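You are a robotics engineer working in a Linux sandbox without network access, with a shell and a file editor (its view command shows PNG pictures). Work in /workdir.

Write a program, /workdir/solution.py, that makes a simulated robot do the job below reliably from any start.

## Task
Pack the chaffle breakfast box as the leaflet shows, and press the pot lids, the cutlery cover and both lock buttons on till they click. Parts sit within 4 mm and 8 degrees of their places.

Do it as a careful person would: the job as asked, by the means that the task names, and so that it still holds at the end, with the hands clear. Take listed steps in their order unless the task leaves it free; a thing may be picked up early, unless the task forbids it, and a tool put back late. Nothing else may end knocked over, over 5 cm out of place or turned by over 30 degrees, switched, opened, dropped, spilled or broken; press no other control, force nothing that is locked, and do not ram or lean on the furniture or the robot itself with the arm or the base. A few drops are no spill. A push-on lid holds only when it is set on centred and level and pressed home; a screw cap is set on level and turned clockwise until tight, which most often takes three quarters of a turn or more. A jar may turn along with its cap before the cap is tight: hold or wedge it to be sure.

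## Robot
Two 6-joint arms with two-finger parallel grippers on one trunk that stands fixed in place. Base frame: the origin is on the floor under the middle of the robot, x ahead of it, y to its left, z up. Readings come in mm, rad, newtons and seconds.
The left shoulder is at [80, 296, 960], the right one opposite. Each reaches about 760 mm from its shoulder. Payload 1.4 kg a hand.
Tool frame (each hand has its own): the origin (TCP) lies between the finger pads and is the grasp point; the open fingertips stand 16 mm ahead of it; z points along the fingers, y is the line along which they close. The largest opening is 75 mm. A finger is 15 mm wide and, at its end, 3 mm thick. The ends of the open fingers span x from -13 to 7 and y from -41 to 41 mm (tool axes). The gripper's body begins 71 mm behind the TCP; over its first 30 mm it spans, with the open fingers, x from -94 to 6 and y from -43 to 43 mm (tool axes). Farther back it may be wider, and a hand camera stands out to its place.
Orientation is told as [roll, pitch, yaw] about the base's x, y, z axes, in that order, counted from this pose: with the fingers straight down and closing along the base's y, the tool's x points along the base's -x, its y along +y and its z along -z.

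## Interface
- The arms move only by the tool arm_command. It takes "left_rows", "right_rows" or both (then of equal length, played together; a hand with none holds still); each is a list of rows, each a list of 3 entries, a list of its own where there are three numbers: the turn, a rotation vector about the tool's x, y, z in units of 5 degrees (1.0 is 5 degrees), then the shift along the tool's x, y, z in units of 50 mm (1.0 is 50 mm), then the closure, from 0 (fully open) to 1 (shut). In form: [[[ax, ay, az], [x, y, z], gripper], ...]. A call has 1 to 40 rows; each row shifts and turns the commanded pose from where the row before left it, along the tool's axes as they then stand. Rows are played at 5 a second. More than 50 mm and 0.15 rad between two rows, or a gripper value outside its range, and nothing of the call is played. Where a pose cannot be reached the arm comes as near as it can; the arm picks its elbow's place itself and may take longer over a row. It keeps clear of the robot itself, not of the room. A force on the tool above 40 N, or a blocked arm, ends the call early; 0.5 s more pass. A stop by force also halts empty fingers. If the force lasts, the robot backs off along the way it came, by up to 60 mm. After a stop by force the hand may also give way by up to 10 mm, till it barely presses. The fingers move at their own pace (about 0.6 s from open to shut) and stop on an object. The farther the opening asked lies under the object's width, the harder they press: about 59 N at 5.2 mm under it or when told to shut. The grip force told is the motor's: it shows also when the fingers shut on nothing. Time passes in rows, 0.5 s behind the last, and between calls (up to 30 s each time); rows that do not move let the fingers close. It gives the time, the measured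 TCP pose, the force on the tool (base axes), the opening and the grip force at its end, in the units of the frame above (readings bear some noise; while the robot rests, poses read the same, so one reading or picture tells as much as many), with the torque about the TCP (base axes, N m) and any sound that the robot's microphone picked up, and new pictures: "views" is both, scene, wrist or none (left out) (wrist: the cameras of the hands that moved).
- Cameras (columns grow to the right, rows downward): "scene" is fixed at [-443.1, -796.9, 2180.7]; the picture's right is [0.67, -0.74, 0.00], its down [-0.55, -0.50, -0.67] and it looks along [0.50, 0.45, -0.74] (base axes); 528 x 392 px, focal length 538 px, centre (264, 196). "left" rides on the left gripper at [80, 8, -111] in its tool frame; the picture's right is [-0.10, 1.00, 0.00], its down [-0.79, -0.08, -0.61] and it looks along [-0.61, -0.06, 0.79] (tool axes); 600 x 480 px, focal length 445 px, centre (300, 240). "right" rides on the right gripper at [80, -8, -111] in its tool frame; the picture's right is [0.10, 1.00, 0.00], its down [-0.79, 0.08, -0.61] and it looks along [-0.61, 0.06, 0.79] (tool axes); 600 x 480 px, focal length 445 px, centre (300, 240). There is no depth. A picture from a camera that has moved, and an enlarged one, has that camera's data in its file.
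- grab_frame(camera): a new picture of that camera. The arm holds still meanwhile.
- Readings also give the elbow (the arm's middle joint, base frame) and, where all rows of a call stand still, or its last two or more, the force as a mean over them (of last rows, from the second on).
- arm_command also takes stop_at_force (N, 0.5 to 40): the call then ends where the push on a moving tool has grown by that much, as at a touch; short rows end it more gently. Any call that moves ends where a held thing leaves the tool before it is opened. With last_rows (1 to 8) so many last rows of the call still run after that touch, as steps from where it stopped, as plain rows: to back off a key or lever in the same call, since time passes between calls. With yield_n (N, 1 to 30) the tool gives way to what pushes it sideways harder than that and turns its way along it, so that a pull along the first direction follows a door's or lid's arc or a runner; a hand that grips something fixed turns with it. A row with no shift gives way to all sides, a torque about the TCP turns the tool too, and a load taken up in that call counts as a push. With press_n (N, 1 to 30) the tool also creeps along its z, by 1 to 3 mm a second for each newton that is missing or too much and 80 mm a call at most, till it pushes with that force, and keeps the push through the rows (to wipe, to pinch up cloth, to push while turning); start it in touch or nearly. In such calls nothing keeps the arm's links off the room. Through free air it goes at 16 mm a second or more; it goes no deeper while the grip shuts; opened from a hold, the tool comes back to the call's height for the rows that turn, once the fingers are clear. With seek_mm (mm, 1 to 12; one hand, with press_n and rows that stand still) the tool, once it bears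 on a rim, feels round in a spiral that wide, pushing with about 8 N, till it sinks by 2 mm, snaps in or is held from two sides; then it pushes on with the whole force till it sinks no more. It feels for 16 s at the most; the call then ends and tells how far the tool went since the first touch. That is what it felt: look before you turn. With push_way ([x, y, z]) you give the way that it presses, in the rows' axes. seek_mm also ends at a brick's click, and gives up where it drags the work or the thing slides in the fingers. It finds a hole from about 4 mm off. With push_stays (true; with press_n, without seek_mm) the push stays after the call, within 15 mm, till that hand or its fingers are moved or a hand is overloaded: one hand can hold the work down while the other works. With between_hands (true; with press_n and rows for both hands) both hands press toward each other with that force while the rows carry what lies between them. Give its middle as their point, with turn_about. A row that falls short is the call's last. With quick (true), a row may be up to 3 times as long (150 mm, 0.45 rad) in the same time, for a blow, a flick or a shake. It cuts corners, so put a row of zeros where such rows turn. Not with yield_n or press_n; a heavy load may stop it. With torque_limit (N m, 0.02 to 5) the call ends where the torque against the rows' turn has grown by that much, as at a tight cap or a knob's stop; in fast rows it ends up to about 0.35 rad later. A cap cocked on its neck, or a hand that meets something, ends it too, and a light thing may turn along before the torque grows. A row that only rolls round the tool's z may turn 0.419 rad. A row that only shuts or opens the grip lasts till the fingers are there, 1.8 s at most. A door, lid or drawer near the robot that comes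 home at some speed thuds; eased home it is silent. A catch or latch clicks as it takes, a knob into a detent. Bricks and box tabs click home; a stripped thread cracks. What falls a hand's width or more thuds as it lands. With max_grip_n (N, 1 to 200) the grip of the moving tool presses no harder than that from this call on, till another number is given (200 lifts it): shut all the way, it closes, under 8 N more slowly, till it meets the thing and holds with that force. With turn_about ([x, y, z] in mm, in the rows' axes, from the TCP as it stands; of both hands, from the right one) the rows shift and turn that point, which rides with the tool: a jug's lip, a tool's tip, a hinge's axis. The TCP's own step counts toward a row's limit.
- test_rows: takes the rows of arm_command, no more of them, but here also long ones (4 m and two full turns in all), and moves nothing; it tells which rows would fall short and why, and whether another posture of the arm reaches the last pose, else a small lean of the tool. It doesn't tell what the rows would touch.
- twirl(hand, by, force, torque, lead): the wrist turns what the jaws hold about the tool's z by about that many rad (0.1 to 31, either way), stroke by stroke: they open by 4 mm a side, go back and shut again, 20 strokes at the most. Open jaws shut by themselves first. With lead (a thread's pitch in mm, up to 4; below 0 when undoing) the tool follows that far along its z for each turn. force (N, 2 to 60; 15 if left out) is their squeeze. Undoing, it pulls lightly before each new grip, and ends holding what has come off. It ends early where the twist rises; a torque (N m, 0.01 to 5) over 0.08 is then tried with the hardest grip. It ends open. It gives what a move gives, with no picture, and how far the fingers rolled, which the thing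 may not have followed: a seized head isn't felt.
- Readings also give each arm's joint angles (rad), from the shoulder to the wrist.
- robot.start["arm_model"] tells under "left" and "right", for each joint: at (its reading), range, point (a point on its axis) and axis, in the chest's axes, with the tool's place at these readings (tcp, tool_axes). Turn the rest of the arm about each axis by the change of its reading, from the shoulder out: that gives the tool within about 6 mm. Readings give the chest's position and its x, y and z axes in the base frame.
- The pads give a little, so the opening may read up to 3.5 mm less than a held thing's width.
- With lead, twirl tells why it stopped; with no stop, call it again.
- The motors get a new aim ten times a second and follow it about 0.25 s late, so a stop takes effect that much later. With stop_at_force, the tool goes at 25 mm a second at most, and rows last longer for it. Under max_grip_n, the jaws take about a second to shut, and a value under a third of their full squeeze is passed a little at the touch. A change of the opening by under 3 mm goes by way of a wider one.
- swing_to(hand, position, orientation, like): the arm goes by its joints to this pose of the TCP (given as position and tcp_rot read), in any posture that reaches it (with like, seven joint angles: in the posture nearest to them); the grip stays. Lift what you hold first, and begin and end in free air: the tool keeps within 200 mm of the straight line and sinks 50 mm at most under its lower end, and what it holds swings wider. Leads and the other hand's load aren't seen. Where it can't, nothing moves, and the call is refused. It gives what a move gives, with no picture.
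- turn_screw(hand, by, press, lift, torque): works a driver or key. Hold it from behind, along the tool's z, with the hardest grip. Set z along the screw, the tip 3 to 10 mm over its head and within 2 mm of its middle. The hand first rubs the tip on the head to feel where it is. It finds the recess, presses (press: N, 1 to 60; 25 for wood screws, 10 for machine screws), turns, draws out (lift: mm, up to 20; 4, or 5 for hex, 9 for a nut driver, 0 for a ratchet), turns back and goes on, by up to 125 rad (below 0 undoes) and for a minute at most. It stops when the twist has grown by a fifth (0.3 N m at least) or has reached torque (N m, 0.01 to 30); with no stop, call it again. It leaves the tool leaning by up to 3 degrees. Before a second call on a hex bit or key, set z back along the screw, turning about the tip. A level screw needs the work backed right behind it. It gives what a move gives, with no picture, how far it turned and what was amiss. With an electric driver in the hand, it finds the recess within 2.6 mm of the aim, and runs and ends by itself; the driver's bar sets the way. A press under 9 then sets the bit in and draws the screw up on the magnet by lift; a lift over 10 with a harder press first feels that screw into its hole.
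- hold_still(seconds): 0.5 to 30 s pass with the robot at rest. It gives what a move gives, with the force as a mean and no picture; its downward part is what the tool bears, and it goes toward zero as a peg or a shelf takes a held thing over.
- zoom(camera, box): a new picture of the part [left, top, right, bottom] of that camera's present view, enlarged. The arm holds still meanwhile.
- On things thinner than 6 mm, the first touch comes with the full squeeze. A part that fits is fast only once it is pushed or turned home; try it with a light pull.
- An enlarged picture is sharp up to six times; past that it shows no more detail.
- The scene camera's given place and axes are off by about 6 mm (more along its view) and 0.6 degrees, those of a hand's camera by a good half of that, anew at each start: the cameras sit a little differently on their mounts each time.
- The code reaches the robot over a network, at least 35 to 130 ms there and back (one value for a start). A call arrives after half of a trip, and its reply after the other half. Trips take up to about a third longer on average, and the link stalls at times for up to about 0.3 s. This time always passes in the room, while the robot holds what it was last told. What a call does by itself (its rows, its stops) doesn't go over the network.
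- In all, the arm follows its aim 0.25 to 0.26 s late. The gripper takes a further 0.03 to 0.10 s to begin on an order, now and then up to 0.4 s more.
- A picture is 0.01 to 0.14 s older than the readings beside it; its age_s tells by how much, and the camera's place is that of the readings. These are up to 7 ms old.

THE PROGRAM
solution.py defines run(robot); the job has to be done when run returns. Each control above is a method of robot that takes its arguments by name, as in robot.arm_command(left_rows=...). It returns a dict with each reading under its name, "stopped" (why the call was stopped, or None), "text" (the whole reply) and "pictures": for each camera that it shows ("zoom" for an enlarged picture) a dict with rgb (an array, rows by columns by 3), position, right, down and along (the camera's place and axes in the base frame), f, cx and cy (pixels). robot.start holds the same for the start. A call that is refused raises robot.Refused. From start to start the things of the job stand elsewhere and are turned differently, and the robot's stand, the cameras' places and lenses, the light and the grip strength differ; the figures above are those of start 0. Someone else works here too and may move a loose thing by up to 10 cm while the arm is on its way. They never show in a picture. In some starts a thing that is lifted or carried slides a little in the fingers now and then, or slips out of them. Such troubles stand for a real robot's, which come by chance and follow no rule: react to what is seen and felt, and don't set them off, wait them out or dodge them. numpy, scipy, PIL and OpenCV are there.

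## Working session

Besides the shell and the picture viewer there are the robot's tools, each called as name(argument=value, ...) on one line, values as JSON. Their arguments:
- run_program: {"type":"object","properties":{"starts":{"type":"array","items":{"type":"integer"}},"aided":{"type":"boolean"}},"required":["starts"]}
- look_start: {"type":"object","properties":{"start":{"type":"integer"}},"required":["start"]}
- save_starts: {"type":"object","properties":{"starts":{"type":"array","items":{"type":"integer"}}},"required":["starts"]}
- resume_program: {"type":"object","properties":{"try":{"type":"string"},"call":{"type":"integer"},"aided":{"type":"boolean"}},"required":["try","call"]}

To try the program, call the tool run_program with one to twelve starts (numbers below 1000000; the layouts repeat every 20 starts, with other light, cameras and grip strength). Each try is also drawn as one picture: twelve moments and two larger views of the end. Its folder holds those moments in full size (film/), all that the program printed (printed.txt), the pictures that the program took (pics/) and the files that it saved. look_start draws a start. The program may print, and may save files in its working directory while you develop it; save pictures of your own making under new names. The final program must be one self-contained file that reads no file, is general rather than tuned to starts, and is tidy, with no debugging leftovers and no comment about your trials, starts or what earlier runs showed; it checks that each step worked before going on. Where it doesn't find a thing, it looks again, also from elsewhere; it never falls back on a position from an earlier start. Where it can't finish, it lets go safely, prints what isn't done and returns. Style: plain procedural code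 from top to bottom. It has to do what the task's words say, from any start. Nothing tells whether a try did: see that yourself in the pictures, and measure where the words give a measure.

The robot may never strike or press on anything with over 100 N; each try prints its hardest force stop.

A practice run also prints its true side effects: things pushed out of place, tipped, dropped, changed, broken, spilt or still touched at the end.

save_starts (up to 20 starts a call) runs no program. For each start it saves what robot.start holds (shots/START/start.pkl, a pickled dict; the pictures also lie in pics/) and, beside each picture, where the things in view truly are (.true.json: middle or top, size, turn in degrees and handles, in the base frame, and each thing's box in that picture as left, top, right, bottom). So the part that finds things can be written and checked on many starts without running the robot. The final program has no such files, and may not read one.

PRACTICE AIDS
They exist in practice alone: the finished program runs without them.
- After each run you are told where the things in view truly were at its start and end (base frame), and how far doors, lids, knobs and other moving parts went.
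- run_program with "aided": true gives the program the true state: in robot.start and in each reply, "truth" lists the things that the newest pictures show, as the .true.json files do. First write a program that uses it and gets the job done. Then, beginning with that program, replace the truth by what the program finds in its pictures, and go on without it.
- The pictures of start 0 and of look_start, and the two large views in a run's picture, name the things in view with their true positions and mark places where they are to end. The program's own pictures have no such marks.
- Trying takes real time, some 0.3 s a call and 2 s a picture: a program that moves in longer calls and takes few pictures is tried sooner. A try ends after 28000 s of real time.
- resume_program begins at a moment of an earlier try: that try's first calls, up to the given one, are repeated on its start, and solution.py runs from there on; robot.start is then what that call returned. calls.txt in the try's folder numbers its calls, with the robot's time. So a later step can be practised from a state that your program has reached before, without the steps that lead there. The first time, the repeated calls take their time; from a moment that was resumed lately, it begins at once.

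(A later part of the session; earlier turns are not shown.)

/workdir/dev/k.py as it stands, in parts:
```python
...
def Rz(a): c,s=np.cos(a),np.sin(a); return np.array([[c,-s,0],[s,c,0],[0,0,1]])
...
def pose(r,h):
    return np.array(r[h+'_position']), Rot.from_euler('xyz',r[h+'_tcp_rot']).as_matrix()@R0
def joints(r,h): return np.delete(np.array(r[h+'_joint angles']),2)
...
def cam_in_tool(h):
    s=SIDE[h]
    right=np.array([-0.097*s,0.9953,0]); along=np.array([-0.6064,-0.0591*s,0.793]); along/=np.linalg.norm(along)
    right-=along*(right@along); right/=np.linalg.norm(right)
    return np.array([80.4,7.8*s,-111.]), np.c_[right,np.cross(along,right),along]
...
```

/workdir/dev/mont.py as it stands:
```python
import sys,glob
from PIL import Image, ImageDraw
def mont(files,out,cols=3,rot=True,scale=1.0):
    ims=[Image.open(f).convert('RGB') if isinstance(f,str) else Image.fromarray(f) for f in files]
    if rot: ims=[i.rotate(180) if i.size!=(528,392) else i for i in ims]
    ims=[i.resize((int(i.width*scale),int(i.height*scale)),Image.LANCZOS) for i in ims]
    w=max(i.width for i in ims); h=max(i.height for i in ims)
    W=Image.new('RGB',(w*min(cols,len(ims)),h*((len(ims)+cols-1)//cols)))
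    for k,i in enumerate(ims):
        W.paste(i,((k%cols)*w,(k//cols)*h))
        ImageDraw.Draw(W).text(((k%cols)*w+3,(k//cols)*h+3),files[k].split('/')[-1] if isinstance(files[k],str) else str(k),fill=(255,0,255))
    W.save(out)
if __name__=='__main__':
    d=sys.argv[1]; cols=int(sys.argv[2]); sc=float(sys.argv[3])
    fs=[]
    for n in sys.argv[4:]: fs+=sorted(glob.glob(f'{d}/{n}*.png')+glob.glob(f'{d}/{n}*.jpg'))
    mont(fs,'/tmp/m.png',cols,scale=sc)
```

View /tmp/m.png

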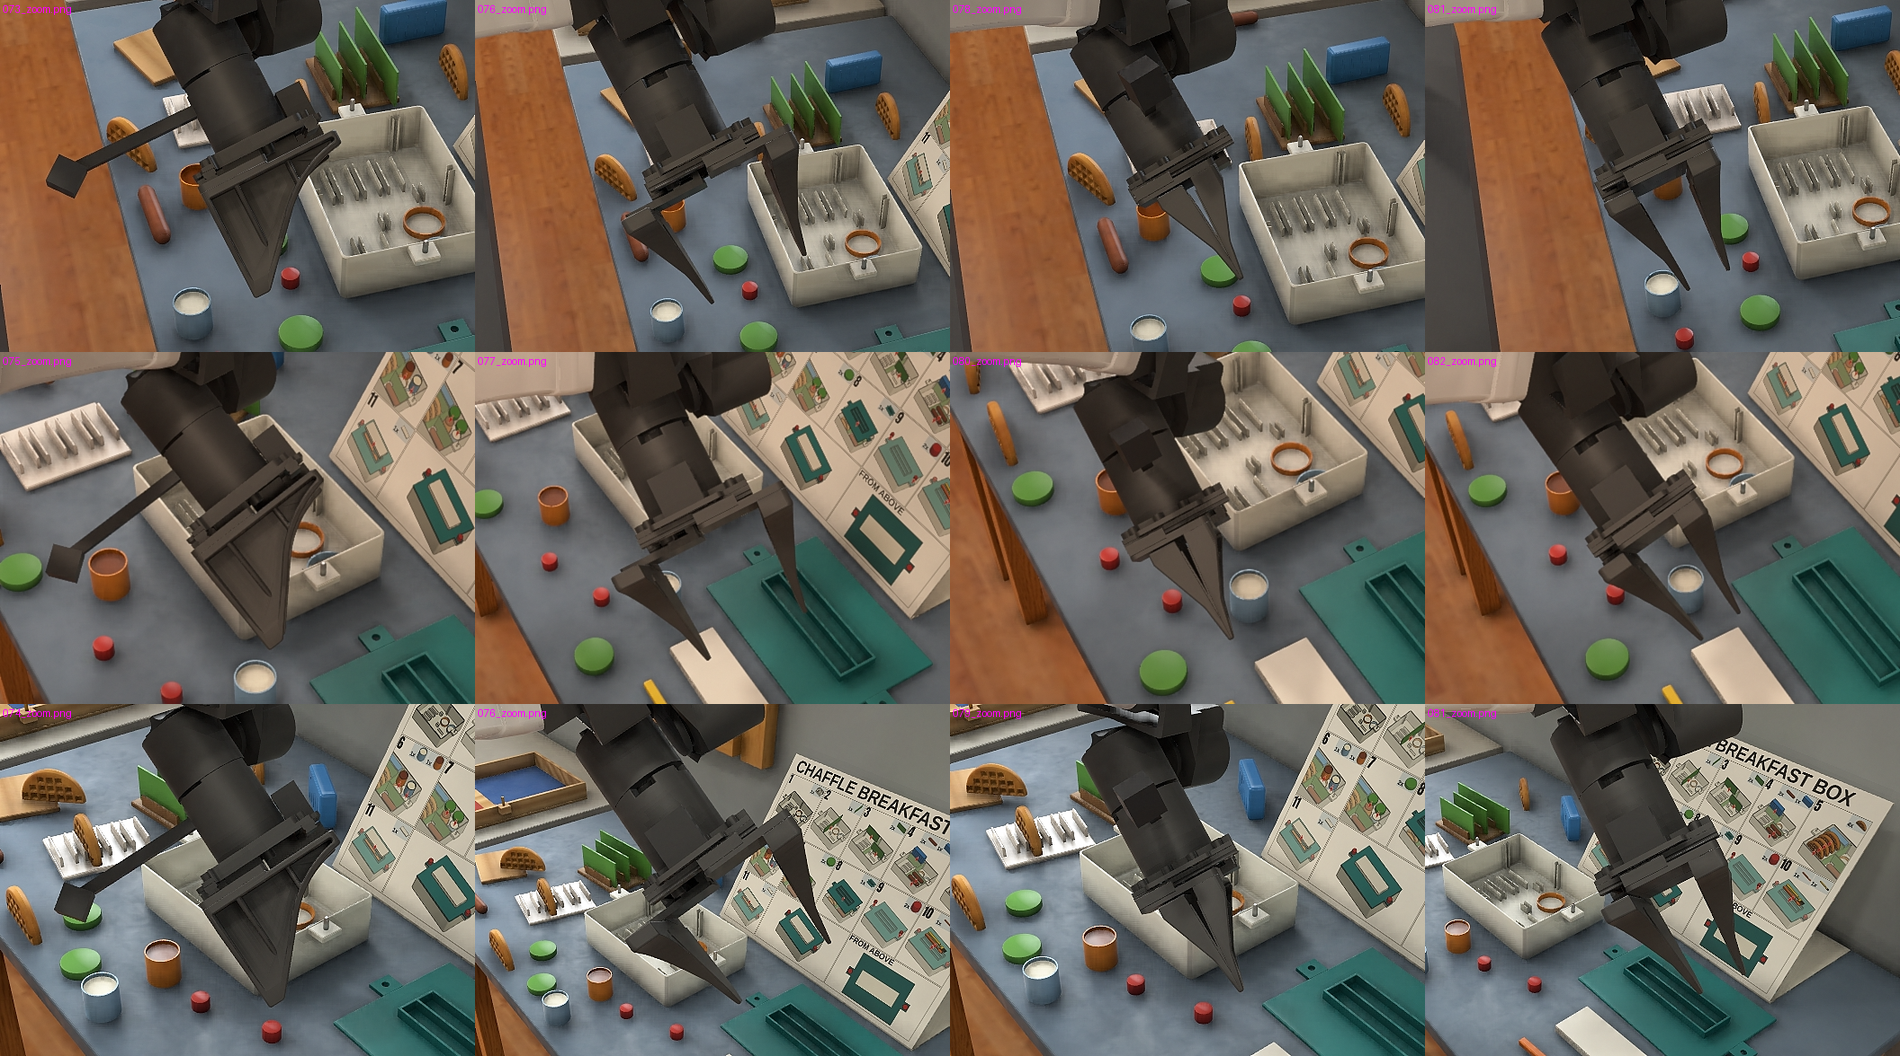

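```bash
cd /workdir; cat >> dev/k.py <<'EOF'
import cv2
def proj(pic,X):
    d=np.asarray(X,float)-pic['position']; z=d@np.array(pic['along'])
    return np.stack([pic['cx']+pic['f']*(d@np.array(pic['right']))/z,pic['cy']+pic['f']*(d@np.array(pic['down']))/z],-1)
def rectify(pic,O,U,V,ur,vr,s=4,grid=10,off=-0.5):
    u=np.arange(ur[0]*s,ur[1]*s)/s; v=np.arange(vr[0]*s,vr[1]*s)/s
    X=np.asarray(O,float)+u[None,:,None]*np.asarray(U)+v[:,None,None]*np.asarray(V)
    m=(proj(pic,X)+off).astype(np.float32)
    im=cv2.remap(np.ascontiguousarray(pic['rgb']),m[...,0],m[...,1],cv2.INTER_CUBIC)
    if grid:
        o=im.copy()
        for a in range(-400,1000,grid):
            if ur[0]<=a<ur[1]:
                x=int((a-ur[0])*s); cv2.line(o,(x,0),(x,im.shape[0]),(0,255,255),1)
            if vr[0]<=a<vr[1]:
                y=int((a-vr[0])*s); cv2.line(o,(0,y),(im.shape[1],y),(0,255,255),1)
        im=cv2.addWeighted(im,.8,o,.2,0)
        for a in range(-400,1000,grid*2):
            if ur[0]<=a<ur[1]: cv2.putText(im,str(a),(int((a-ur[0])*s),12),0,.4,(255,0,255),1)
            if vr[0]<=a<vr[1]: cv2.putText(im,str(a),(0,int((a-vr[0])*s)),0,.4,(255,0,255),1)
    return im
EOF
python3 - <<'EOF'
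import sys; sys.path.insert(0,'dev')
from k import *
from mont import *
log=pickle.load(open('runs/007_start8/log.pkl','rb'))
Z=[(log[i-1][3],log[i][3]['pictures']['zoom']) for i in range(len(log)) if log[i][1] is None]
ims=[]
for k,(r,pic) in enumerate(Z):
    p,R=pose(r,'right'); pic['rgb']=(255*(pic['rgb']/255.)**.6).astype(np.uint8)
    d=R.T@(p-pic['position']); print(d,r['right_opening'])
    if k==0: ims.append(rectify(pic,p+R@[0,-20*np.sign(d[1]),0],R[:,0],R[:,2],(-130,110),(-220,40),3))
    else: ims.append(rectify(pic,p+R@[-20,0,0],R[:,1],R[:,2],(-110,110),(-220,40),3))
mont(ims[:3],'/tmp/m.png',3,rot=False)
EOF
```

```text
[ 16.99 668.47  32.71] 75.0
[495.03 -17.76  25.91] 75.0
[-613.5    19.86   28.29] 0.0
[500.41 -13.73  27.55] 30.2
```

View /tmp/m.png

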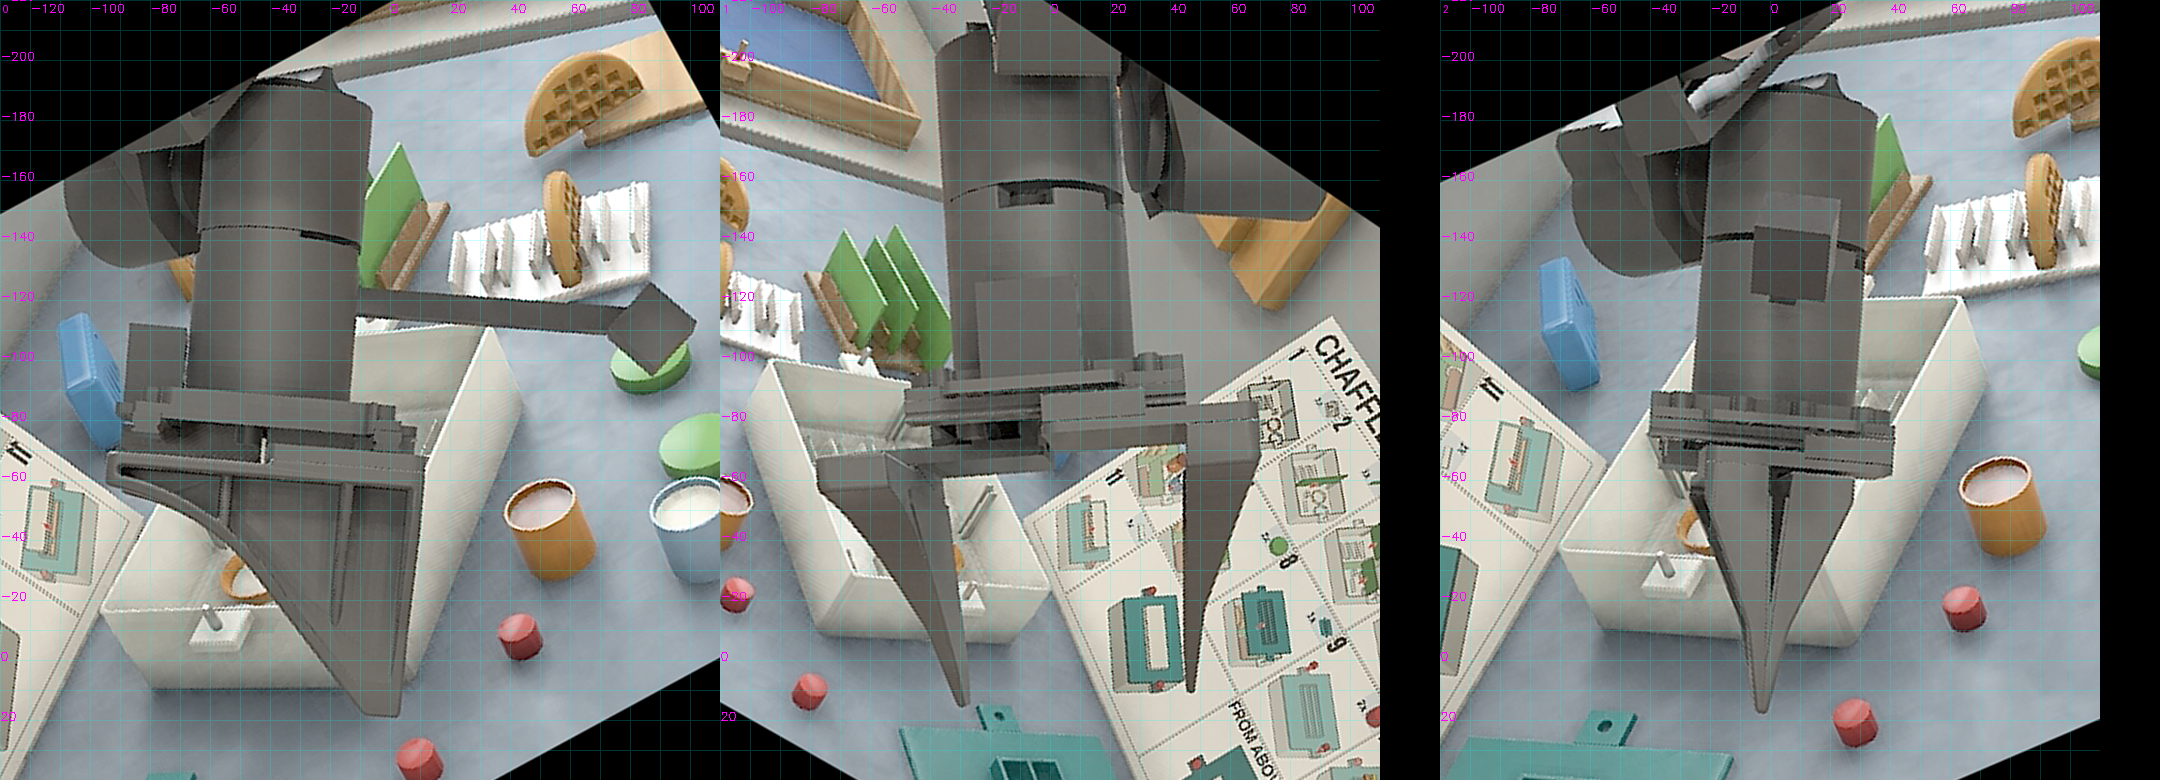

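```bash
cd /workdir; python3 - <<'EOF'
import sys; sys.path.insert(0,'dev')
from k import *
from mont import *
log=pickle.load(open('runs/007_start3/log.pkl','rb'))
P=[r['pictures'][h]['rgb'] for h,p,R,r in log if p is not None and r.get('pictures')]
print(len(P))
mont(P[::2],'/tmp/m.png',6,scale=.5)
EOF
```

```text
48
```

View /tmp/m.png

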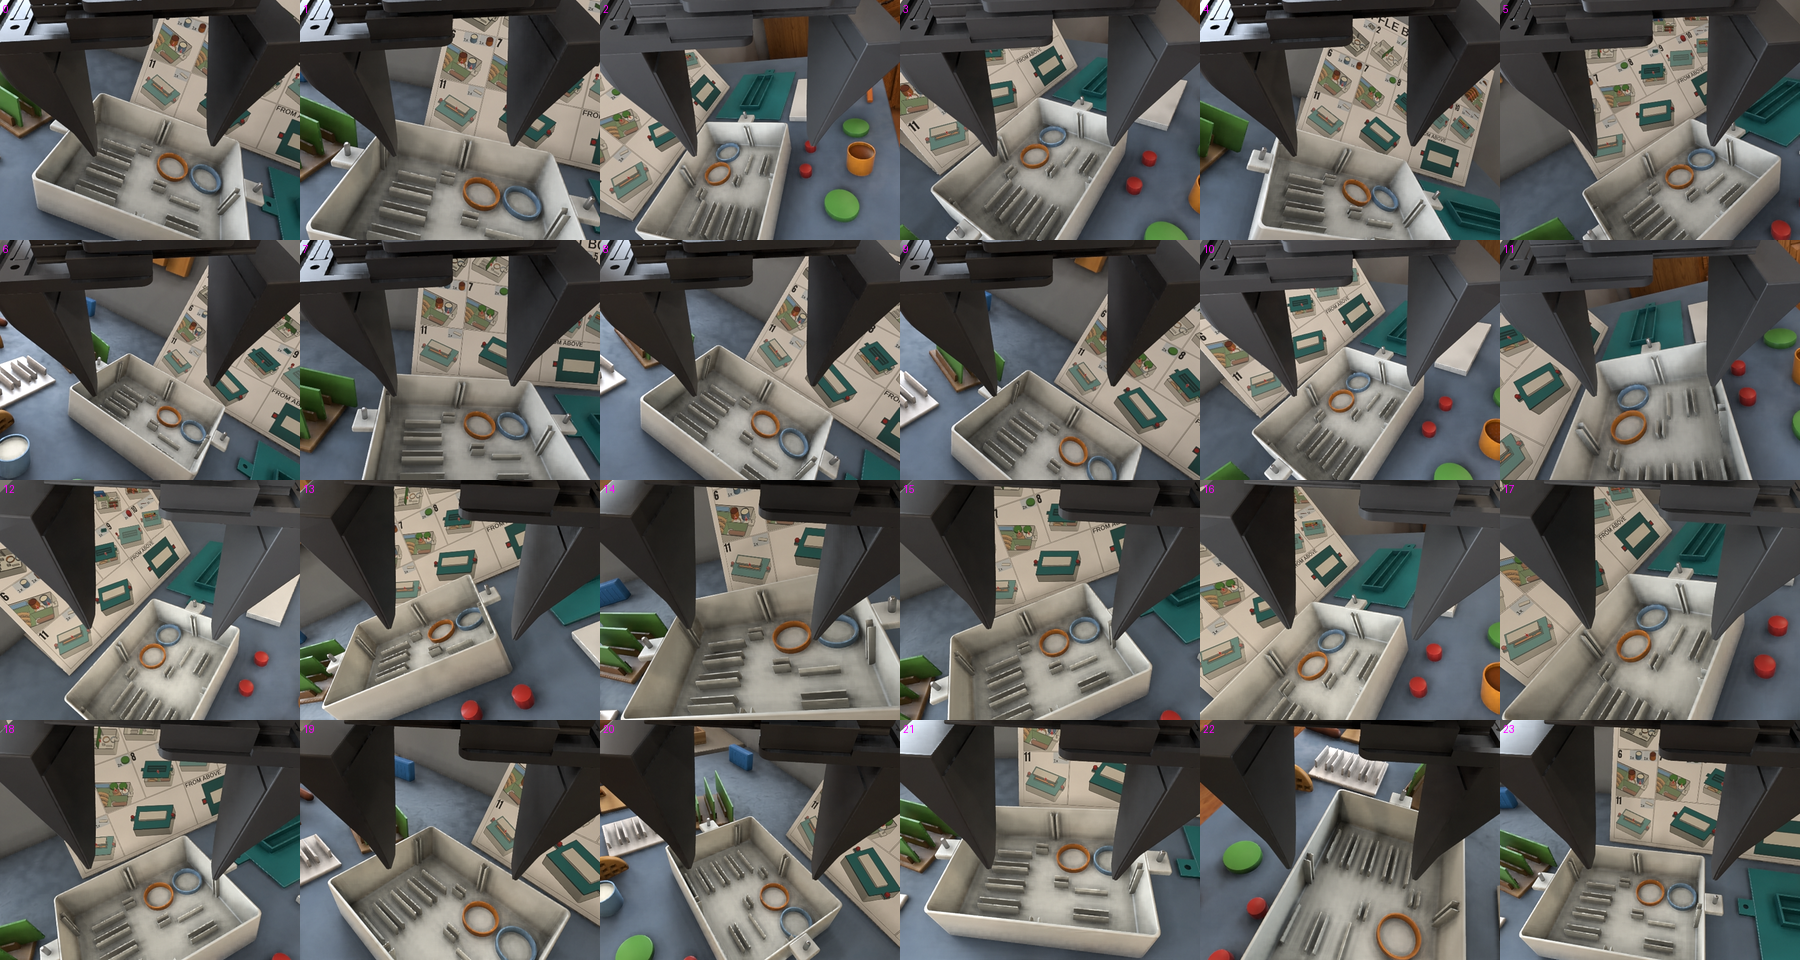

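```bash
cd /workdir; cat > dev/v0.py <<'EOF'
from k import *
from scipy.spatial import ConvexHull
import itertools
def T(R=np.eye(3),p=(0,0,0)):
    M=np.eye(4); M[:3,:3]=R; M[:3,3]=p; return M
def inv(M): return T(M[:3,:3].T,-M[:3,:3].T@M[:3,3])
def app(M,X): return np.asarray(X,float)@M[:3,:3].T+M[:3,3]
def expT(v): return T(Rot.from_rotvec(v[3:]).as_matrix(),v[:3])
def logT(M): return np.r_[M[:3,3],Rot.from_matrix(M[:3,:3]).as_rotvec()]
def cub(x0,x1,y0,y1,z0,z1): return np.array(list(itertools.product((x0,x1),(y0,y1),(z0,z1))),float)
def circ(x,y,r,zs,n=48):
    a=np.arange(n)*2*np.pi/n
    return np.vstack([np.c_[x+r*np.cos(a),y+r*np.sin(a),np.full(n,z)] for z in zs])
def rrect(a,b,r,zs):
    t=np.linspace(0,np.pi/2,5)
    return np.vstack([np.c_[sx*(a-r+r*np.cos(t)),sy*(b-r+r*np.sin(t)),np.full(5,z)] for sx in(1,-1) for sy in(1,-1) for z in zs])
def planes(V): return np.unique(np.round(ConvexHull(V).equations,4),axis=0)
def hidden(X,eye,solids,gap=0.6):
    hid=np.zeros(len(X),bool); D=eye-X; L=np.linalg.norm(D,axis=1); D=D/L[:,None]
    for E in solids:
        a=X@E[:,:3].T+E[:,3]; b=D@E[:,:3].T
        with np.errstate(divide='ignore',invalid='ignore'): t=-a/b
        t0=np.where(b<0,t,-np.inf).max(1); t1=np.where(b>=0,t,np.inf).min(1)
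        hid|=np.minimum(t1,L)>np.maximum(t0,gap)+1e-6
    return hid
def mkview(pic):
    img=pic['rgb'].astype(np.float32)
    return dict(img=cv2.GaussianBlur(np.sqrt(img+4)*8,(0,0),0.7),rgb=pic['rgb'],f=pic['f'],c=np.array([pic['cx'],pic['cy']])-0.5,
        T=T(np.c_[pic['right'],pic['down'],pic['along']],pic['position']))
def px(v,Xc): return Xc[...,:2]/Xc[...,2:]*v['f']+v['c']
def contour(v,M,V,step):
    Xc=app(M,V)
    if Xc[:,2].min()<15: return np.zeros((0,3)),np.zeros((0,2)),np.zeros((0,3))
    u=px(v,Xc); h=cv2.convexHull(u.astype(np.float32),returnPoints=False)[:,0]; g=np.roll(h,-1)
    d=u[g]-u[h]; L=np.linalg.norm(d,axis=1)+1e-9; S=np.r_[0,np.cumsum(L)]
    s=np.arange(step/2,S[-1],step); k=np.searchsorted(S,s)-1; t=(s-S[k])/L[k]
    za,zb=Xc[h[k],2],Xc[g[k],2]; t=t*za/(t*za+(1-t)*zb)
    n=np.c_[d[k,1],-d[k,0]]/L[k,None]
    return V[h[k]]+t[:,None]*(V[g[k]]-V[h[k]]),n,np.c_[h[k],g[k],t]
def finger_hulls(opening,m=0):
    out=[]
    for s in (1,-1):
        V=[]
        for z,x0,x1,th in ((16+m,-7,5,2.5),(-10,-31,5.5,7),(-54,-72,6,24),(-72,-94,6,24)):
            V+=[(x,s*(opening/2+y),z) for x in (x0-m,x1+m) for y in (-m,th+m)]
        out.append(np.array(V,float))
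    out.append(cub(-94-m,8+m,-65,65,-100,-62+m))
    return out
def profiles(v,u,n,L,w=1.5):
    t=np.arange(-L-1,L+2); tan=np.c_[-n[:,1],n[:,0]]
    acc=0
    for o in (-w,0,w):
        m=(u[:,None]+t[None,:,None]*n[:,None]+o*tan[:,None]).astype(np.float32)
        acc=acc+cv2.remap(v['img'],m[...,0],m[...,1],cv2.INTER_LINEAR,borderMode=cv2.BORDER_REPLICATE)
    return acc/3
def samples(v,M,model,extra,step=6):
    eye=inv(M)[:3,3]; Xs=[];Ns=[];Rs=[];Is=[];Ks=[]
    for i,(V,r) in enumerate(model['lines']):
        X,n,k=contour(v,M,V,step); Xs.append(X);Ns.append(n);Rs.append(np.full(len(X),r));Is.append(np.full(len(X),i));Ks.append(k)
    X,n,r,I,K=map(np.concatenate,(Xs,Ns,Rs,Is,Ks))
    Xc=app(M,X); Xo=Xc+np.c_[n,np.zeros(len(n))]*r[:,None]; u=px(v,Xo); H,W=v['img'].shape[:2]
    keep=(u[:,0]>3)&(u[:,0]<W-4)&(u[:,1]>3)&(u[:,1]<H-4)&~hidden(app(inv(M),Xo),eye,model['solids'])&~hidden(Xo,np.zeros(3),extra)
    return X[keep],n[keep],r[keep],I[keep],K[keep]
def edge_px(v,M,X,n,r):
    Xc=app(M,X); u=px(v,Xc); w=(u-v['c'])/v['f']
    k=np.sqrt((1+(w*w).sum(1))*(1+((w*n).sum(1))**2))
    return u+n*(r*v['f']*k/np.linalg.norm(Xc,axis=1))[:,None]
def search(v,u,n,L,sig):
    P=profiles(v,u,n,L+1); G=np.linalg.norm(P[:,2:]-P[:,:-2],axis=2)/2
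    t=np.arange(-L,L+1); g=G[:,1:-1]; pk=(g>=G[:,:-2])&(g>G[:,2:])
    sc=np.where(pk,np.minimum(g,8+0.1*g)*np.exp(-.5*(t/sig)**2),0); k=sc.argmax(1); i=np.arange(len(u))
    a,b,c=G[i,k],G[i,k+1],G[i,k+2]
    return t[k]+np.clip(.5*(a-c)/(a-2*b+c-1e-9),-.5,.5),np.clip((b-1)/5,0,1)*(sc[i,k]>0)
def jac(v,M,X,n):
    Xc=app(M,X); z=Xc[:,2:]
    g=np.c_[n,-(n*Xc[:,:2]/z).sum(1)]*v['f']/z
    g=g@M[:3,:3]
    return np.c_[g,np.cross(X,g)]
def fit(v,M,model,extra,Ls=(16,12,8,6,4,3,3,2,2,2)):
    for L in Ls:
        X,n,r,I,K=samples(v,M,model,extra)
        d,w0=search(v,edge_px(v,M,X,n,r),n,L,L*.7); J=jac(v,M,X,n); x=np.zeros(6)
        for it in range(4):
            e=d-J@x; w=w0/(1+(e/(L*(.6 if it==0 else .25)))**2)
            H=J.T@(J*w[:,None])+np.diag([1e-3]*3+[30]*3)*L*L/4; x=np.linalg.solve(H,J.T@(w*d))
        M=M@expT(x)
    return M,H,(w0*(abs(e)<.8)).sum()/len(e),(X,n,r,I,K,e,w0)
def draw(v,M,model,extra,s=1,im=None,col=(255,0,255)):
    if im is None: im=cv2.resize(v['rgb'],None,fx=s,fy=s,interpolation=cv2.INTER_CUBIC)
    X,n,r,I,K=samples(v,M,model,extra,4)
    for u in edge_px(v,M,X,n,r): cv2.circle(im,tuple(int(round(a)) for a in ((u+.5)*s-.5)*16),10,col,-1,cv2.LINE_AA,4)
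    return im
def fingers_in_cam(h,opening,m=4):
    c,C=cam_in_tool(h); M=inv(T(C,c))
    return [planes(app(M,V)) for V in finger_hulls(opening,m)]
EOF
cat > dev/t1.py <<'EOF'
from v0 import *
from mont import *
log=pickle.load(open('/workdir/runs/007_start3/log.pkl','rb'))
P=[(h,r) for h,p,R,r in log if p is not None and r.get('pictures')]
B=T(Rz(np.radians(-89)),[556,-47,740])
model=dict(lines=[(rrect(107,82,6,(1,59)),1.)],solids=[])
ims=[]
for i in (12,26,40,42,44,46):
    h,r=P[i]; v=mkview(r['pictures'][h]); ex=fingers_in_cam(h,75)
    M=inv(v['T'])@B
    im=draw(v,M,model,ex,col=(0,255,255))
    M,H,q,_=fit(v,M,model,ex,(30,30,25,20,16,12,8,6,4,3,3,2,2))
    print(q); ims.append(draw(v,M,model,ex,im=im))
mont(ims,'/tmp/m.png',3)
EOF
cd dev; python3 t1.py
```

```text
0.82296664
0.70751023
0.8053097
0.63589704
0.5288343
0.6178004
```

View /tmp/m.png

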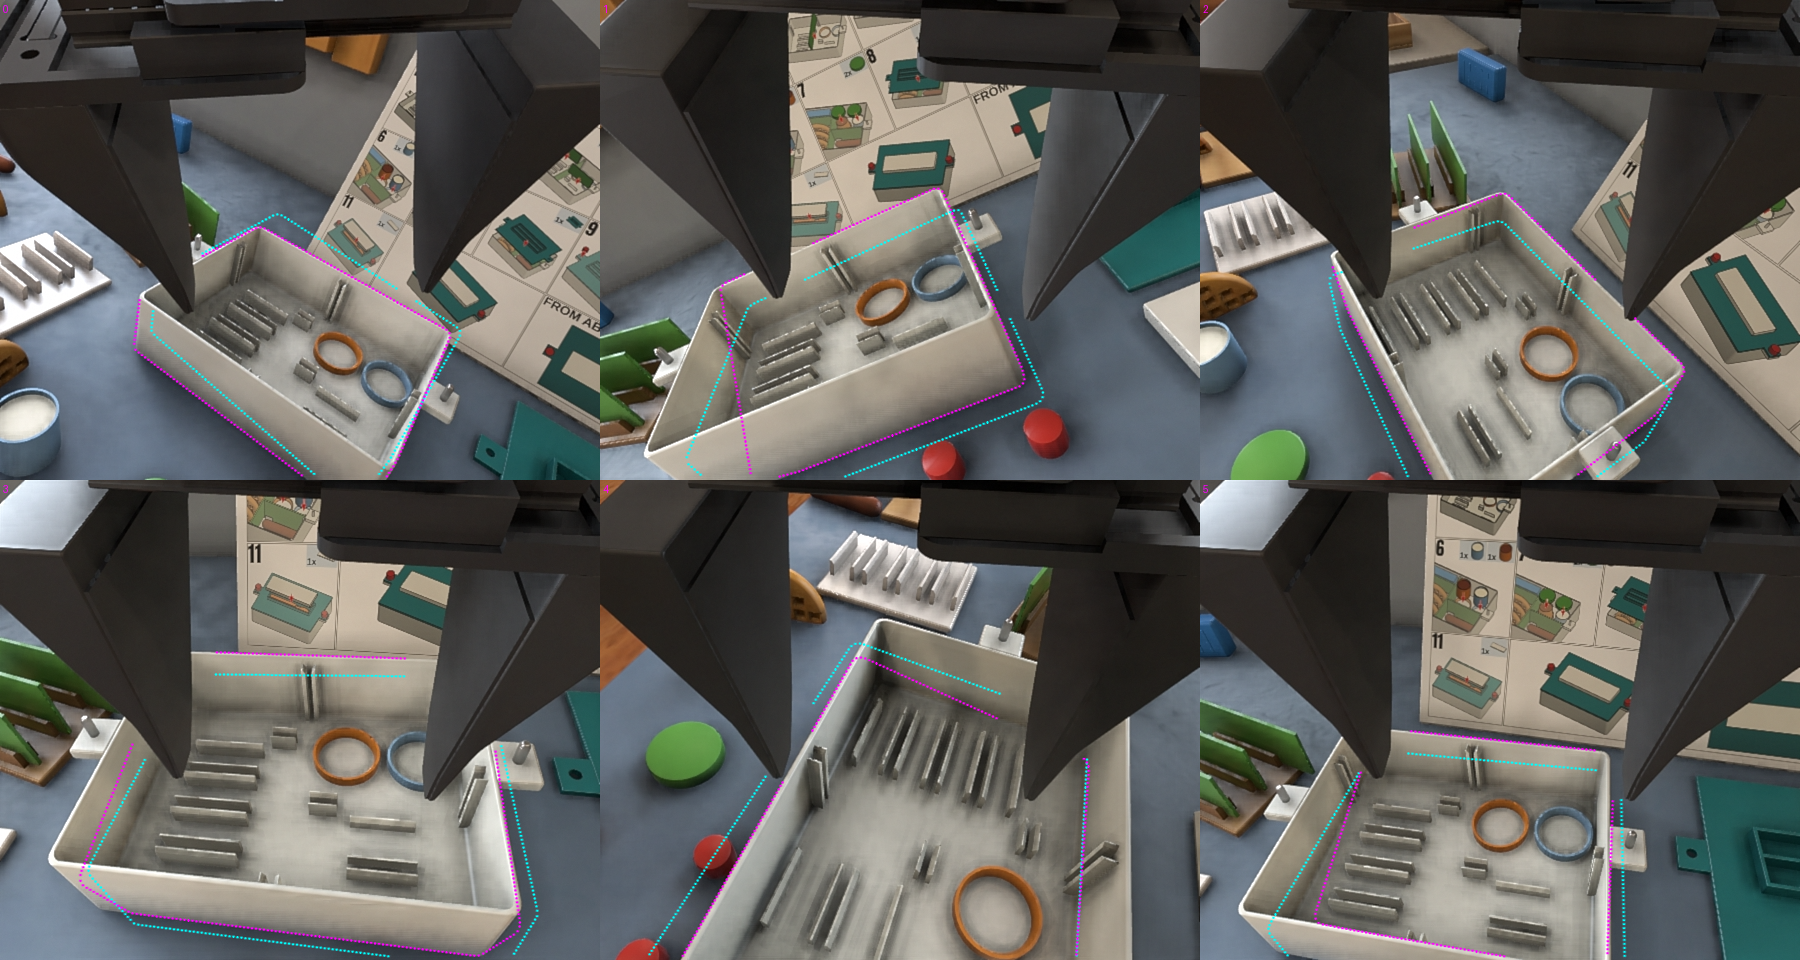

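```bash
cd /workdir/dev; cat > sfm.py <<'EOF'
from v0 import *
import sys
def fmask(h,opening,shape=(480,600),m=5):
    c,C=cam_in_tool(h); M=inv(T(C,c)); mask=np.full(shape,255,np.uint8)
    for V in finger_hulls(opening,m):
        X=app(M,V); X[:,2]=np.maximum(X[:,2],8)
        u=X[:,:2]/X[:,2:]*445.2+[300,240]
        cv2.fillConvexPoly(mask,cv2.convexHull(u.astype(np.int32)),0)
    return mask
def run(s):
    log=pickle.load(open(f'/workdir/runs/007_start{s}/log.pkl','rb'))
    P=[(h,r) for h,p,R,r in log if p is not None and r.get('pictures')]
    sift=cv2.SIFT_create(1500,contrastThreshold=0.02,enable_precise_upscale=True)
    F=[]
    for h,r in P:
        g=cv2.cvtColor(r['pictures'][h]['rgb'],cv2.COLOR_RGB2GRAY)
        k,d=sift.detectAndCompute(g,fmask(h,75)); d=np.sqrt(d/d.sum(1,keepdims=True))
        F.append(((np.array([a.pt for a in k])+.5-[300,240])/445.2,d))
    Ts=[mkview(r['pictures'][h])['T'] for h,r in P]; T0=[t.copy() for t in Ts]
    par={}
    def find(a):
        while par.setdefault(a,a)!=a: par[a]=par[par[a]]; a=par[a]
        return a
    for i in range(len(P)):
        for j in range(i):
            S=F[i][1]@F[j][1].T; b=S.argmax(1); a=np.arange(len(b)); top=np.partition(S,-2,axis=1)[:,-2:]
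            g=(S.argmax(0)[b]==a)&(np.sqrt(2-2*top[:,1]+1e-6)<.7*np.sqrt(2-2*top[:,0]+1e-6))
            a,b=a[g],b[g]
            if len(a)<25: continue
            E,m=cv2.findEssentialMat(F[i][0][a],F[j][0][b],np.eye(3),cv2.RANSAC,.999,.8/445)
            if m is None or m.sum()<20: continue
            for x,y in zip(a[m[:,0]>0],b[m[:,0]>0]): par[find((i,x))]=find((j,y))
    tr={}
    for a in list(par): tr.setdefault(find(a),[]).append(a)
    tr=[t for t in tr.values() if len(t)>=4 and len({a[0] for a in t})==len(t)]
    ci=np.array([a[0] for t in tr for a in t]); pi=np.array([k for k,t in enumerate(tr) for a in t]); uv=np.array([F[a[0]][0][a[1]] for t in tr for a in t])
    A=np.array(Ts); d=np.einsum('nij,nj->ni',A[ci,:3,:3],np.c_[uv,np.ones(len(uv))]); d/=np.linalg.norm(d,axis=1)[:,None]
    Q=np.eye(3)-d[:,:,None]*d[:,None]; N=len(tr)
    H=np.zeros((N,3,3)); b=np.zeros((N,3)); np.add.at(H,pi,Q); np.add.at(b,pi,np.einsum('nij,nj->ni',Q,A[ci,:3,3]))
    X=np.linalg.solve(H+1e-2*np.eye(3),(b+1e-2*np.array([720,0,800]))[...,None])[...,0]
    C=len(P)
    for it,sc in enumerate([30,20,10,8,5,4,3,2,2,1,1,1,.7,.7,.5,.5,.5,.5,.5,.5,.5,.5]):
        Xc=np.einsum('nji,nj->ni',A[ci,:3,:3],X[pi]-A[ci,:3,3]); z=np.maximum(Xc[:,2],30)
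        e=(uv-Xc[:,:2]/z[:,None])*445.2; en=np.linalg.norm(e,axis=1); w=1/(1+(en/sc)**2)/sc**2*(Xc[:,2]>30)
        D=np.zeros((len(e),2,3)); D[:,0,0]=D[:,1,1]=445.2/z; D[:,:,2]=-Xc[:,:2]*445.2/z[:,None]**2
        Jp=D@A[ci,:3,:3].transpose(0,2,1); Jc=np.concatenate([-D,-np.cross(Xc[:,None],D)],2)
        Hp=np.zeros((N,3,3)); np.add.at(Hp,pi,w[:,None,None]*Jp.transpose(0,2,1)@Jp); Hp+=1e-4*np.eye(3)
        bp=np.zeros((N,3)); np.add.at(bp,pi,w[:,None]*np.einsum('nij,ni->nj',Jp,e))
        Hc=np.zeros((C,6,6)); np.add.at(Hc,ci,w[:,None,None]*Jc.transpose(0,2,1)@Jc)
        bc=np.zeros((C,6)); np.add.at(bc,ci,w[:,None]*np.einsum('nij,ni->nj',Jc,e))
        W=np.zeros((C,6,N,3)); W[ci,:,pi,:]=w[:,None,None]*Jc.transpose(0,2,1)@Jp
        Hi=np.linalg.inv(Hp); Y=np.einsum('canj,njk->cank',W,Hi).reshape(C*6,-1); W=W.reshape(C*6,-1)
        S=-Y@W.T; g=bc.ravel()-Y@bp.ravel(); pr=np.array([1/15**2]*3+[1/.07**2]*3)
        for c in range(C):
            S[6*c:6*c+6,6*c:6*c+6]+=Hc[c]+np.diag(pr); g[6*c:6*c+6]+=pr*logT(inv(A[c])@T0[c])
        x=np.linalg.solve(S,g); X+=np.einsum('nij,nj->ni',Hi,bp-(W.T@x).reshape(N,3))
        for c in range(C): A[c]=A[c]@expT(x[6*c:6*c+6])
    cnt=np.bincount(ci,en<1,C)
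    print(s,N,len(e),'median',np.median(en),'inl',(en<1).mean(),cnt.astype(int))
    pickle.dump((A,cnt,X),open(f'/workdir/dev/sfm{s}.pkl','wb'))
if __name__=='__main__':
    for s in sys.argv[1:]: run(int(s))
EOF
export OMP_NUM_THREADS=1 OPENBLAS_NUM_THREADS=1; time (python3 sfm.py 1 3 4 & python3 sfm.py 7 8; wait)
```

```text
7 519 4223 median 0.30494808355242586 inl 0.7703054700449917 [134 125  71 122  10  87  83  48  51  85  20  53  49  50  53  56  55  99  72  99 111  95 107  79  16  75  75  44  93 118   8  89 103  28  85   6  68  22  83   8  87  67  90  26 107  42  24  75]
8 430 3255 median 0.27630332430070403 inl 0.804915514592934 [ 41   9  47  65  41  25  37   9  33  26   7  71  41  23  56  76  48  23  46  48  33  42  46  20  74  20 108  58  75 112  85  12 120 101  54  60   0  82 122  19  47  59  94  79  82  80  66  98]
1 793 6490 median 0.29454079831822666 inl 0.8120184899845917 [149 200  94 208 118 102 109  98 207 137 212 147 105 137 206 148 150 147  97 166 146   0 228 242 121  89  77  67  28 189  57  77 131  41 112  25  71  89  39  44  87   7 115  55  33   0  79  84]
3 603 4629 median 0.3022045473622206 inl 0.7658241520846835 [ 93 101  87 148 111 113  79 103 132  81 138  83  95 101 117  94 121  47 133  92  86  90  30  25 110  47  34 116  57  52  56  19 107  65  63  73  67  47  41  65   0  78  38   0   0   0 110   0]
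4 511 3774 median 0.2999117251730745 inl 0.8076311605723371 [ 57   4  26 122  18  25  41  28  44  13  22  65  69  54  75  52 113  52  41  95  11 119  64  73  80  16  47 127  73  90  62  52  73  76  94   0  18  91  52 154 100  69 105   7 117  38  84 140]
real	1m43.217s
user	2m20.219s
sys	0m11.904s
```

```bash
cd /workdir/dev; cat > ident0.py <<'EOF'
from v0 import *
from scipy.optimize import least_squares
import sys
def chain(h,q):
    s=SIDE[h]; out=[]
    R=np.eye(3); p=np.array([60,300*s,919.]); out.append((p,R@[0,0,-s]))
    R=Rz(-s*q[0]); p=np.array([60,300*s,960.])+R@[20,0,0]; out.append((p,R[:,1]))
    R=R@Ry(q[1]); p=p+R@[0,0,264]; out.append((p,R[:,1]))
    R=R@Ry(q[2]-np.pi/2); p=p+R@[245,0,60]; out.append((p,R[:,1]))
    R=R@Ry(q[3]-np.pi/2); p=p+R@[0,0,-74]; out.append((p,R[:,0]*s))
    R=R@Rx(s*(q[4]-np.pi/2)); out.append((p,R[:,2]*s))
    R=R@Rz(s*q[5])
    return out,p+R@[-44,0,-166.3],R@R0
def gtorque(h,q):
    J,p,R=chain(h,q)
    ms=[(1,1.47,(J[1][0]+J[2][0])/2),(2,.98,(J[2][0]+J[3][0])/2),(3,.47,J[3][0]*.3+J[4][0]*.7),(4,.4,J[4][0]+R[:,2]*5),(5,.55,p+R@[-44,0,-90])]
    return np.array([sum(m*9.81e-3*np.cross(c-J[j][0],[0,0,-1])@J[j][1] for k,m,c in ms if k>=j) for j in range(6)])
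def load(s):
    log=pickle.load(open(f'/workdir/runs/007_start{s}/log.pkl','rb'))
    A,cnt,X=pickle.load(open(f'sfm{s}.pkl','rb')); D=[];last={}
    k=0
    for h,p,R,r in log:
        if p is None: continue
        q=ik(h,*pose(r,h))
        if r.get('pictures'):
            if cnt[k]>40: D.append(dict(h=h,q=q,dirn=np.sign(q-last[h]),tau=gtorque(h,q),T=A[k],lag=ik(h,p,R)-q))
            k+=1
        last[h]=q
    return D
def resid(x,D,use):
    G=expT(x[:6]); out=[]; P0=np.array([600,0,800])
    for d in D:
        y=x[7:].reshape(2,-1)[int(d['h']=='right')]
        q=d['q']+y[6:12]
        for k,u in enumerate(use):
            f={'tau':d['tau'],'dir':d['dirn'],'gain':d['q']-[0,1,1,1,1.57,0],'stau':np.tanh(d['tau']/.1),'sin':np.sin(d['q']),'cos':np.cos(d['q'])}[u]
            q=q+y[12+6*k:18+6*k]*f
        p,R=fk(d['h'],q); c,C=cam_in_tool(d['h'])
        M=T(R,p-P0)@T(C,c)@expT(y[:6]); Tm=d['T'].copy(); Tm[:3,3]=(Tm[:3,3]-P0)*(1+x[6])
        E=inv(M)@G@Tm; e=logT(T(p=[0,0,-300])@E@T(p=[0,0,300])); out.append(np.r_[e[:3],np.degrees(e[3:])*5])
    return np.array(out)
if __name__=='__main__':
  for s in (1,3,4):
    D=load(s)
    for use in ([],['tau'],['dir'],['gain'],['tau','dir'],['tau','dir','gain']):
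        n=12+6*len(use); sig=np.r_[[20]*3,[.1]*3,.02,np.tile(np.r_[[4]*3,[.01]*3,[.05]*6,[.02]*(n-12)],2)]
        r=least_squares(lambda x:np.r_[resid(x*sig,D,use).ravel()/.7,x],np.zeros(len(sig)),loss='soft_l1',max_nfev=8)
        x=r.x*sig; e=resid(x,D,use)
        print(s,len(D),use,'rms',np.sqrt((e**2).mean(0))/[1,1,1,5,5,5],'mad',np.median(abs(e),0)/[1,1,1,5,5,5],'scale',round(x[6],4))
        if len(use)>=2:
            for y in x[7:].reshape(2,-1): print('    ',y[:3],*np.degrees(y[3:6])[None],*np.degrees(y[6:]).reshape(-1,6))
EOF
export OMP_NUM_THREADS=1 OPENBLAS_NUM_THREADS=1; time python3 ident0.py
```

```text
1 41 [] rms [0.9  0.54 0.43 0.1  0.12 0.11] mad [0.65 0.31 0.36 0.06 0.06 0.08] scale -0.0203
1 41 ['tau'] rms [0.93 0.66 0.49 0.1  0.12 0.11] mad [0.65 0.42 0.31 0.07 0.06 0.08] scale -0.0113
1 41 ['dir'] rms [0.58 0.4  0.35 0.09 0.11 0.09] mad [0.32 0.32 0.24 0.06 0.09 0.05] scale -0.0169
1 41 ['gain'] rms [0.86 0.45 0.43 0.09 0.1  0.08] mad [0.55 0.3  0.25 0.06 0.04 0.05] scale -0.0185
1 41 ['tau', 'dir'] rms [2.03 1.44 1.01 0.28 0.16 0.15] mad [1.25 1.29 0.61 0.16 0.09 0.09] scale -0.0008
     [0.12 0.12 0.05] [-0.05 -0.01  0.02] [ 0.45 -0.1  -0.07 -0.33  0.59 -0.58] [ 0.    0.05 -0.04 -0.02  0.01 -0.  ] [-0.04  0.03  0.06 -0.02 -0.05 -0.01]
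     [-0.55  0.26  0.  ] [-0.02 -0.07 -0.03] [ 0.11 -0.02 -0.    0.26  0.64 -0.14] [-0.    0.06  0.01  0.04  0.01 -0.  ] [-0.05  0.06  0.05 -0.09 -0.01  0.  ]
1 41 ['tau', 'dir', 'gain'] rms [1.88 1.41 0.98 0.27 0.16 0.14] mad [1.28 1.2  0.59 0.13 0.1  0.09] scale -0.0009
     [0.15 0.14 0.06] [-0.06 -0.01  0.01] [ 0.43 -0.11 -0.06 -0.37  0.58 -0.62] [-0.    0.05 -0.03 -0.02  0.01 -0.  ] [-0.05  0.02  0.06 -0.02 -0.05 -0.  ] [ 0.06  0.05  0.01 -0.04 -0.03 -0.03]
     [-0.62  0.27 -0.  ] [-0.02 -0.07 -0.03] [ 0.07 -0.02 -0.01  0.28  0.67 -0.14] [0.   0.06 0.01 0.05 0.01 0.  ] [-0.07  0.04  0.05 -0.1  -0.    0.01] [ 0.03  0.02  0.03 -0.04 -0.02 -0.03]
3 38 [] rms [2.04 1.62 1.55 0.18 0.18 0.16] mad [1.45 1.03 0.89 0.12 0.1  0.12] scale 0.0019
3 38 ['tau'] rms [2.72 1.75 2.74 0.53 0.49 0.35] mad [1.82 0.92 1.43 0.3  0.17 0.24] scale 0.0005
3 38 ['dir'] rms [0.97 1.13 1.07 0.11 0.17 0.1 ] mad [0.48 0.72 0.63 0.07 0.12 0.06] scale -0.0004
3 38 ['gain'] rms [0.96 0.76 1.03 0.11 0.15 0.11] mad [0.75 0.53 0.63 0.06 0.09 0.07] scale 0.0024
3 38 ['tau', 'dir'] rms [1.98 2.95 2.   0.49 0.37 0.48] mad [1.36 1.85 0.92 0.44 0.28 0.27] scale -0.0002
     [ 0.46 -0.04 -0.27] [-0.1   0.03  0.1 ] [ 1.5  -0.31  0.11  0.    2.35 -2.04] [-0.    0.02  0.11  0.01  0.    0.  ] [-0.02  0.09  0.06 -0.05  0.06 -0.01]
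     [0.2  1.   0.57] [-0.01 -0.03 -0.08] [-0.6   0.4   0.16  1.27  0.75 -0.84] [ 0.    0.13  0.15  0.1  -0.   -0.  ] [-0.27 -0.14  0.04  0.08  0.05  0.05]
3 38 ['tau', 'dir', 'gain'] rms [2.33 1.72 1.75 0.42 0.32 0.42] mad [1.34 1.   0.95 0.23 0.21 0.24] scale 0.0009
     [ 0.72 -0.04 -0.3 ] [-0.22 -0.06  0.01] [ 2.07 -0.27  0.11 -0.33  2.88 -1.97] [0.   0.05 0.11 0.   0.01 0.  ] [ 0.01  0.08  0.11 -0.06  0.09  0.08] [ 0.35  0.1  -0.03 -0.04 -0.02  0.1 ]
     [0.43 1.69 1.  ] [-0.01 -0.06 -0.08] [-1.2   0.6   0.05  1.85  0.26 -0.07] [-0.    0.08  0.07  0.16 -0.01 -0.  ] [-0.25 -0.11  0.07  0.09  0.1  -0.03] [-0.16 -0.16  0.11  0.02  0.02 -0.03]
4 35 [] rms [0.82 0.93 0.54 0.12 0.11 0.12] mad [0.6  0.6  0.34 0.08 0.06 0.12] scale -0.0193
4 35 ['tau'] rms [1.36 1.36 1.49 0.17 0.18 0.2 ] mad [0.83 0.66 0.9  0.11 0.14 0.12] scale 0.0025
4 35 ['dir'] rms [1.81 1.45 1.26 0.17 0.24 0.21] mad [1.1  0.76 0.93 0.11 0.18 0.13] scale 0.0015
4 35 ['gain'] rms [0.77 0.71 0.58 0.1  0.1  0.09] mad [0.41 0.52 0.41 0.07 0.07 0.08] scale -0.0213
4 35 ['tau', 'dir'] rms [1.76 1.54 1.39 0.15 0.19 0.38] mad [0.83 0.78 0.82 0.14 0.13 0.17] scale 0.0011
     [-1.41  0.85  0.39] [-0.04 -0.04  0.04] [-0.49  0.39  0.24  1.24  0.79  0.27] [ 0.    0.05  0.17  0.08 -0.01 -0.  ] [-0.13 -0.03  0.03  0.06  0.04 -0.04]
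     [1.44 0.41 0.27] [-0.02 -0.01 -0.14] [ 0.43 -0.18  0.18  0.3   1.11 -1.09] [ 0.    0.03  0.12  0.02 -0.   -0.  ] [-0.1   0.02  0.12  0.03 -0.06  0.11]
4 35 ['tau', 'dir', 'gain'] rms [2.07 1.61 1.61 0.16 0.26 0.22] mad [1.23 0.73 1.03 0.11 0.2  0.07] scale 0.0012
     [-1.09  0.8   0.37] [-0.05 -0.04  0.03] [-0.39  0.28  0.24  1.12  0.93 -0.08] [ 0.    0.04  0.17  0.07 -0.01  0.  ] [-0.14 -0.06 -0.    0.01  0.05 -0.04] [-0.04 -0.08  0.04  0.08  0.02 -0.09]
     [1.09 0.31 0.19] [-0.03  0.   -0.12] [ 0.44 -0.14  0.18  0.27  1.38 -1.1 ] [ 0.    0.03  0.12  0.02 -0.    0.  ] [-0.08  0.01  0.11  0.01 -0.04  0.02] [ 0.    0.06  0.    0.02  0.   -0.03]
real	3m37.097s
user	3m30.192s
sys	0m0.355s
```

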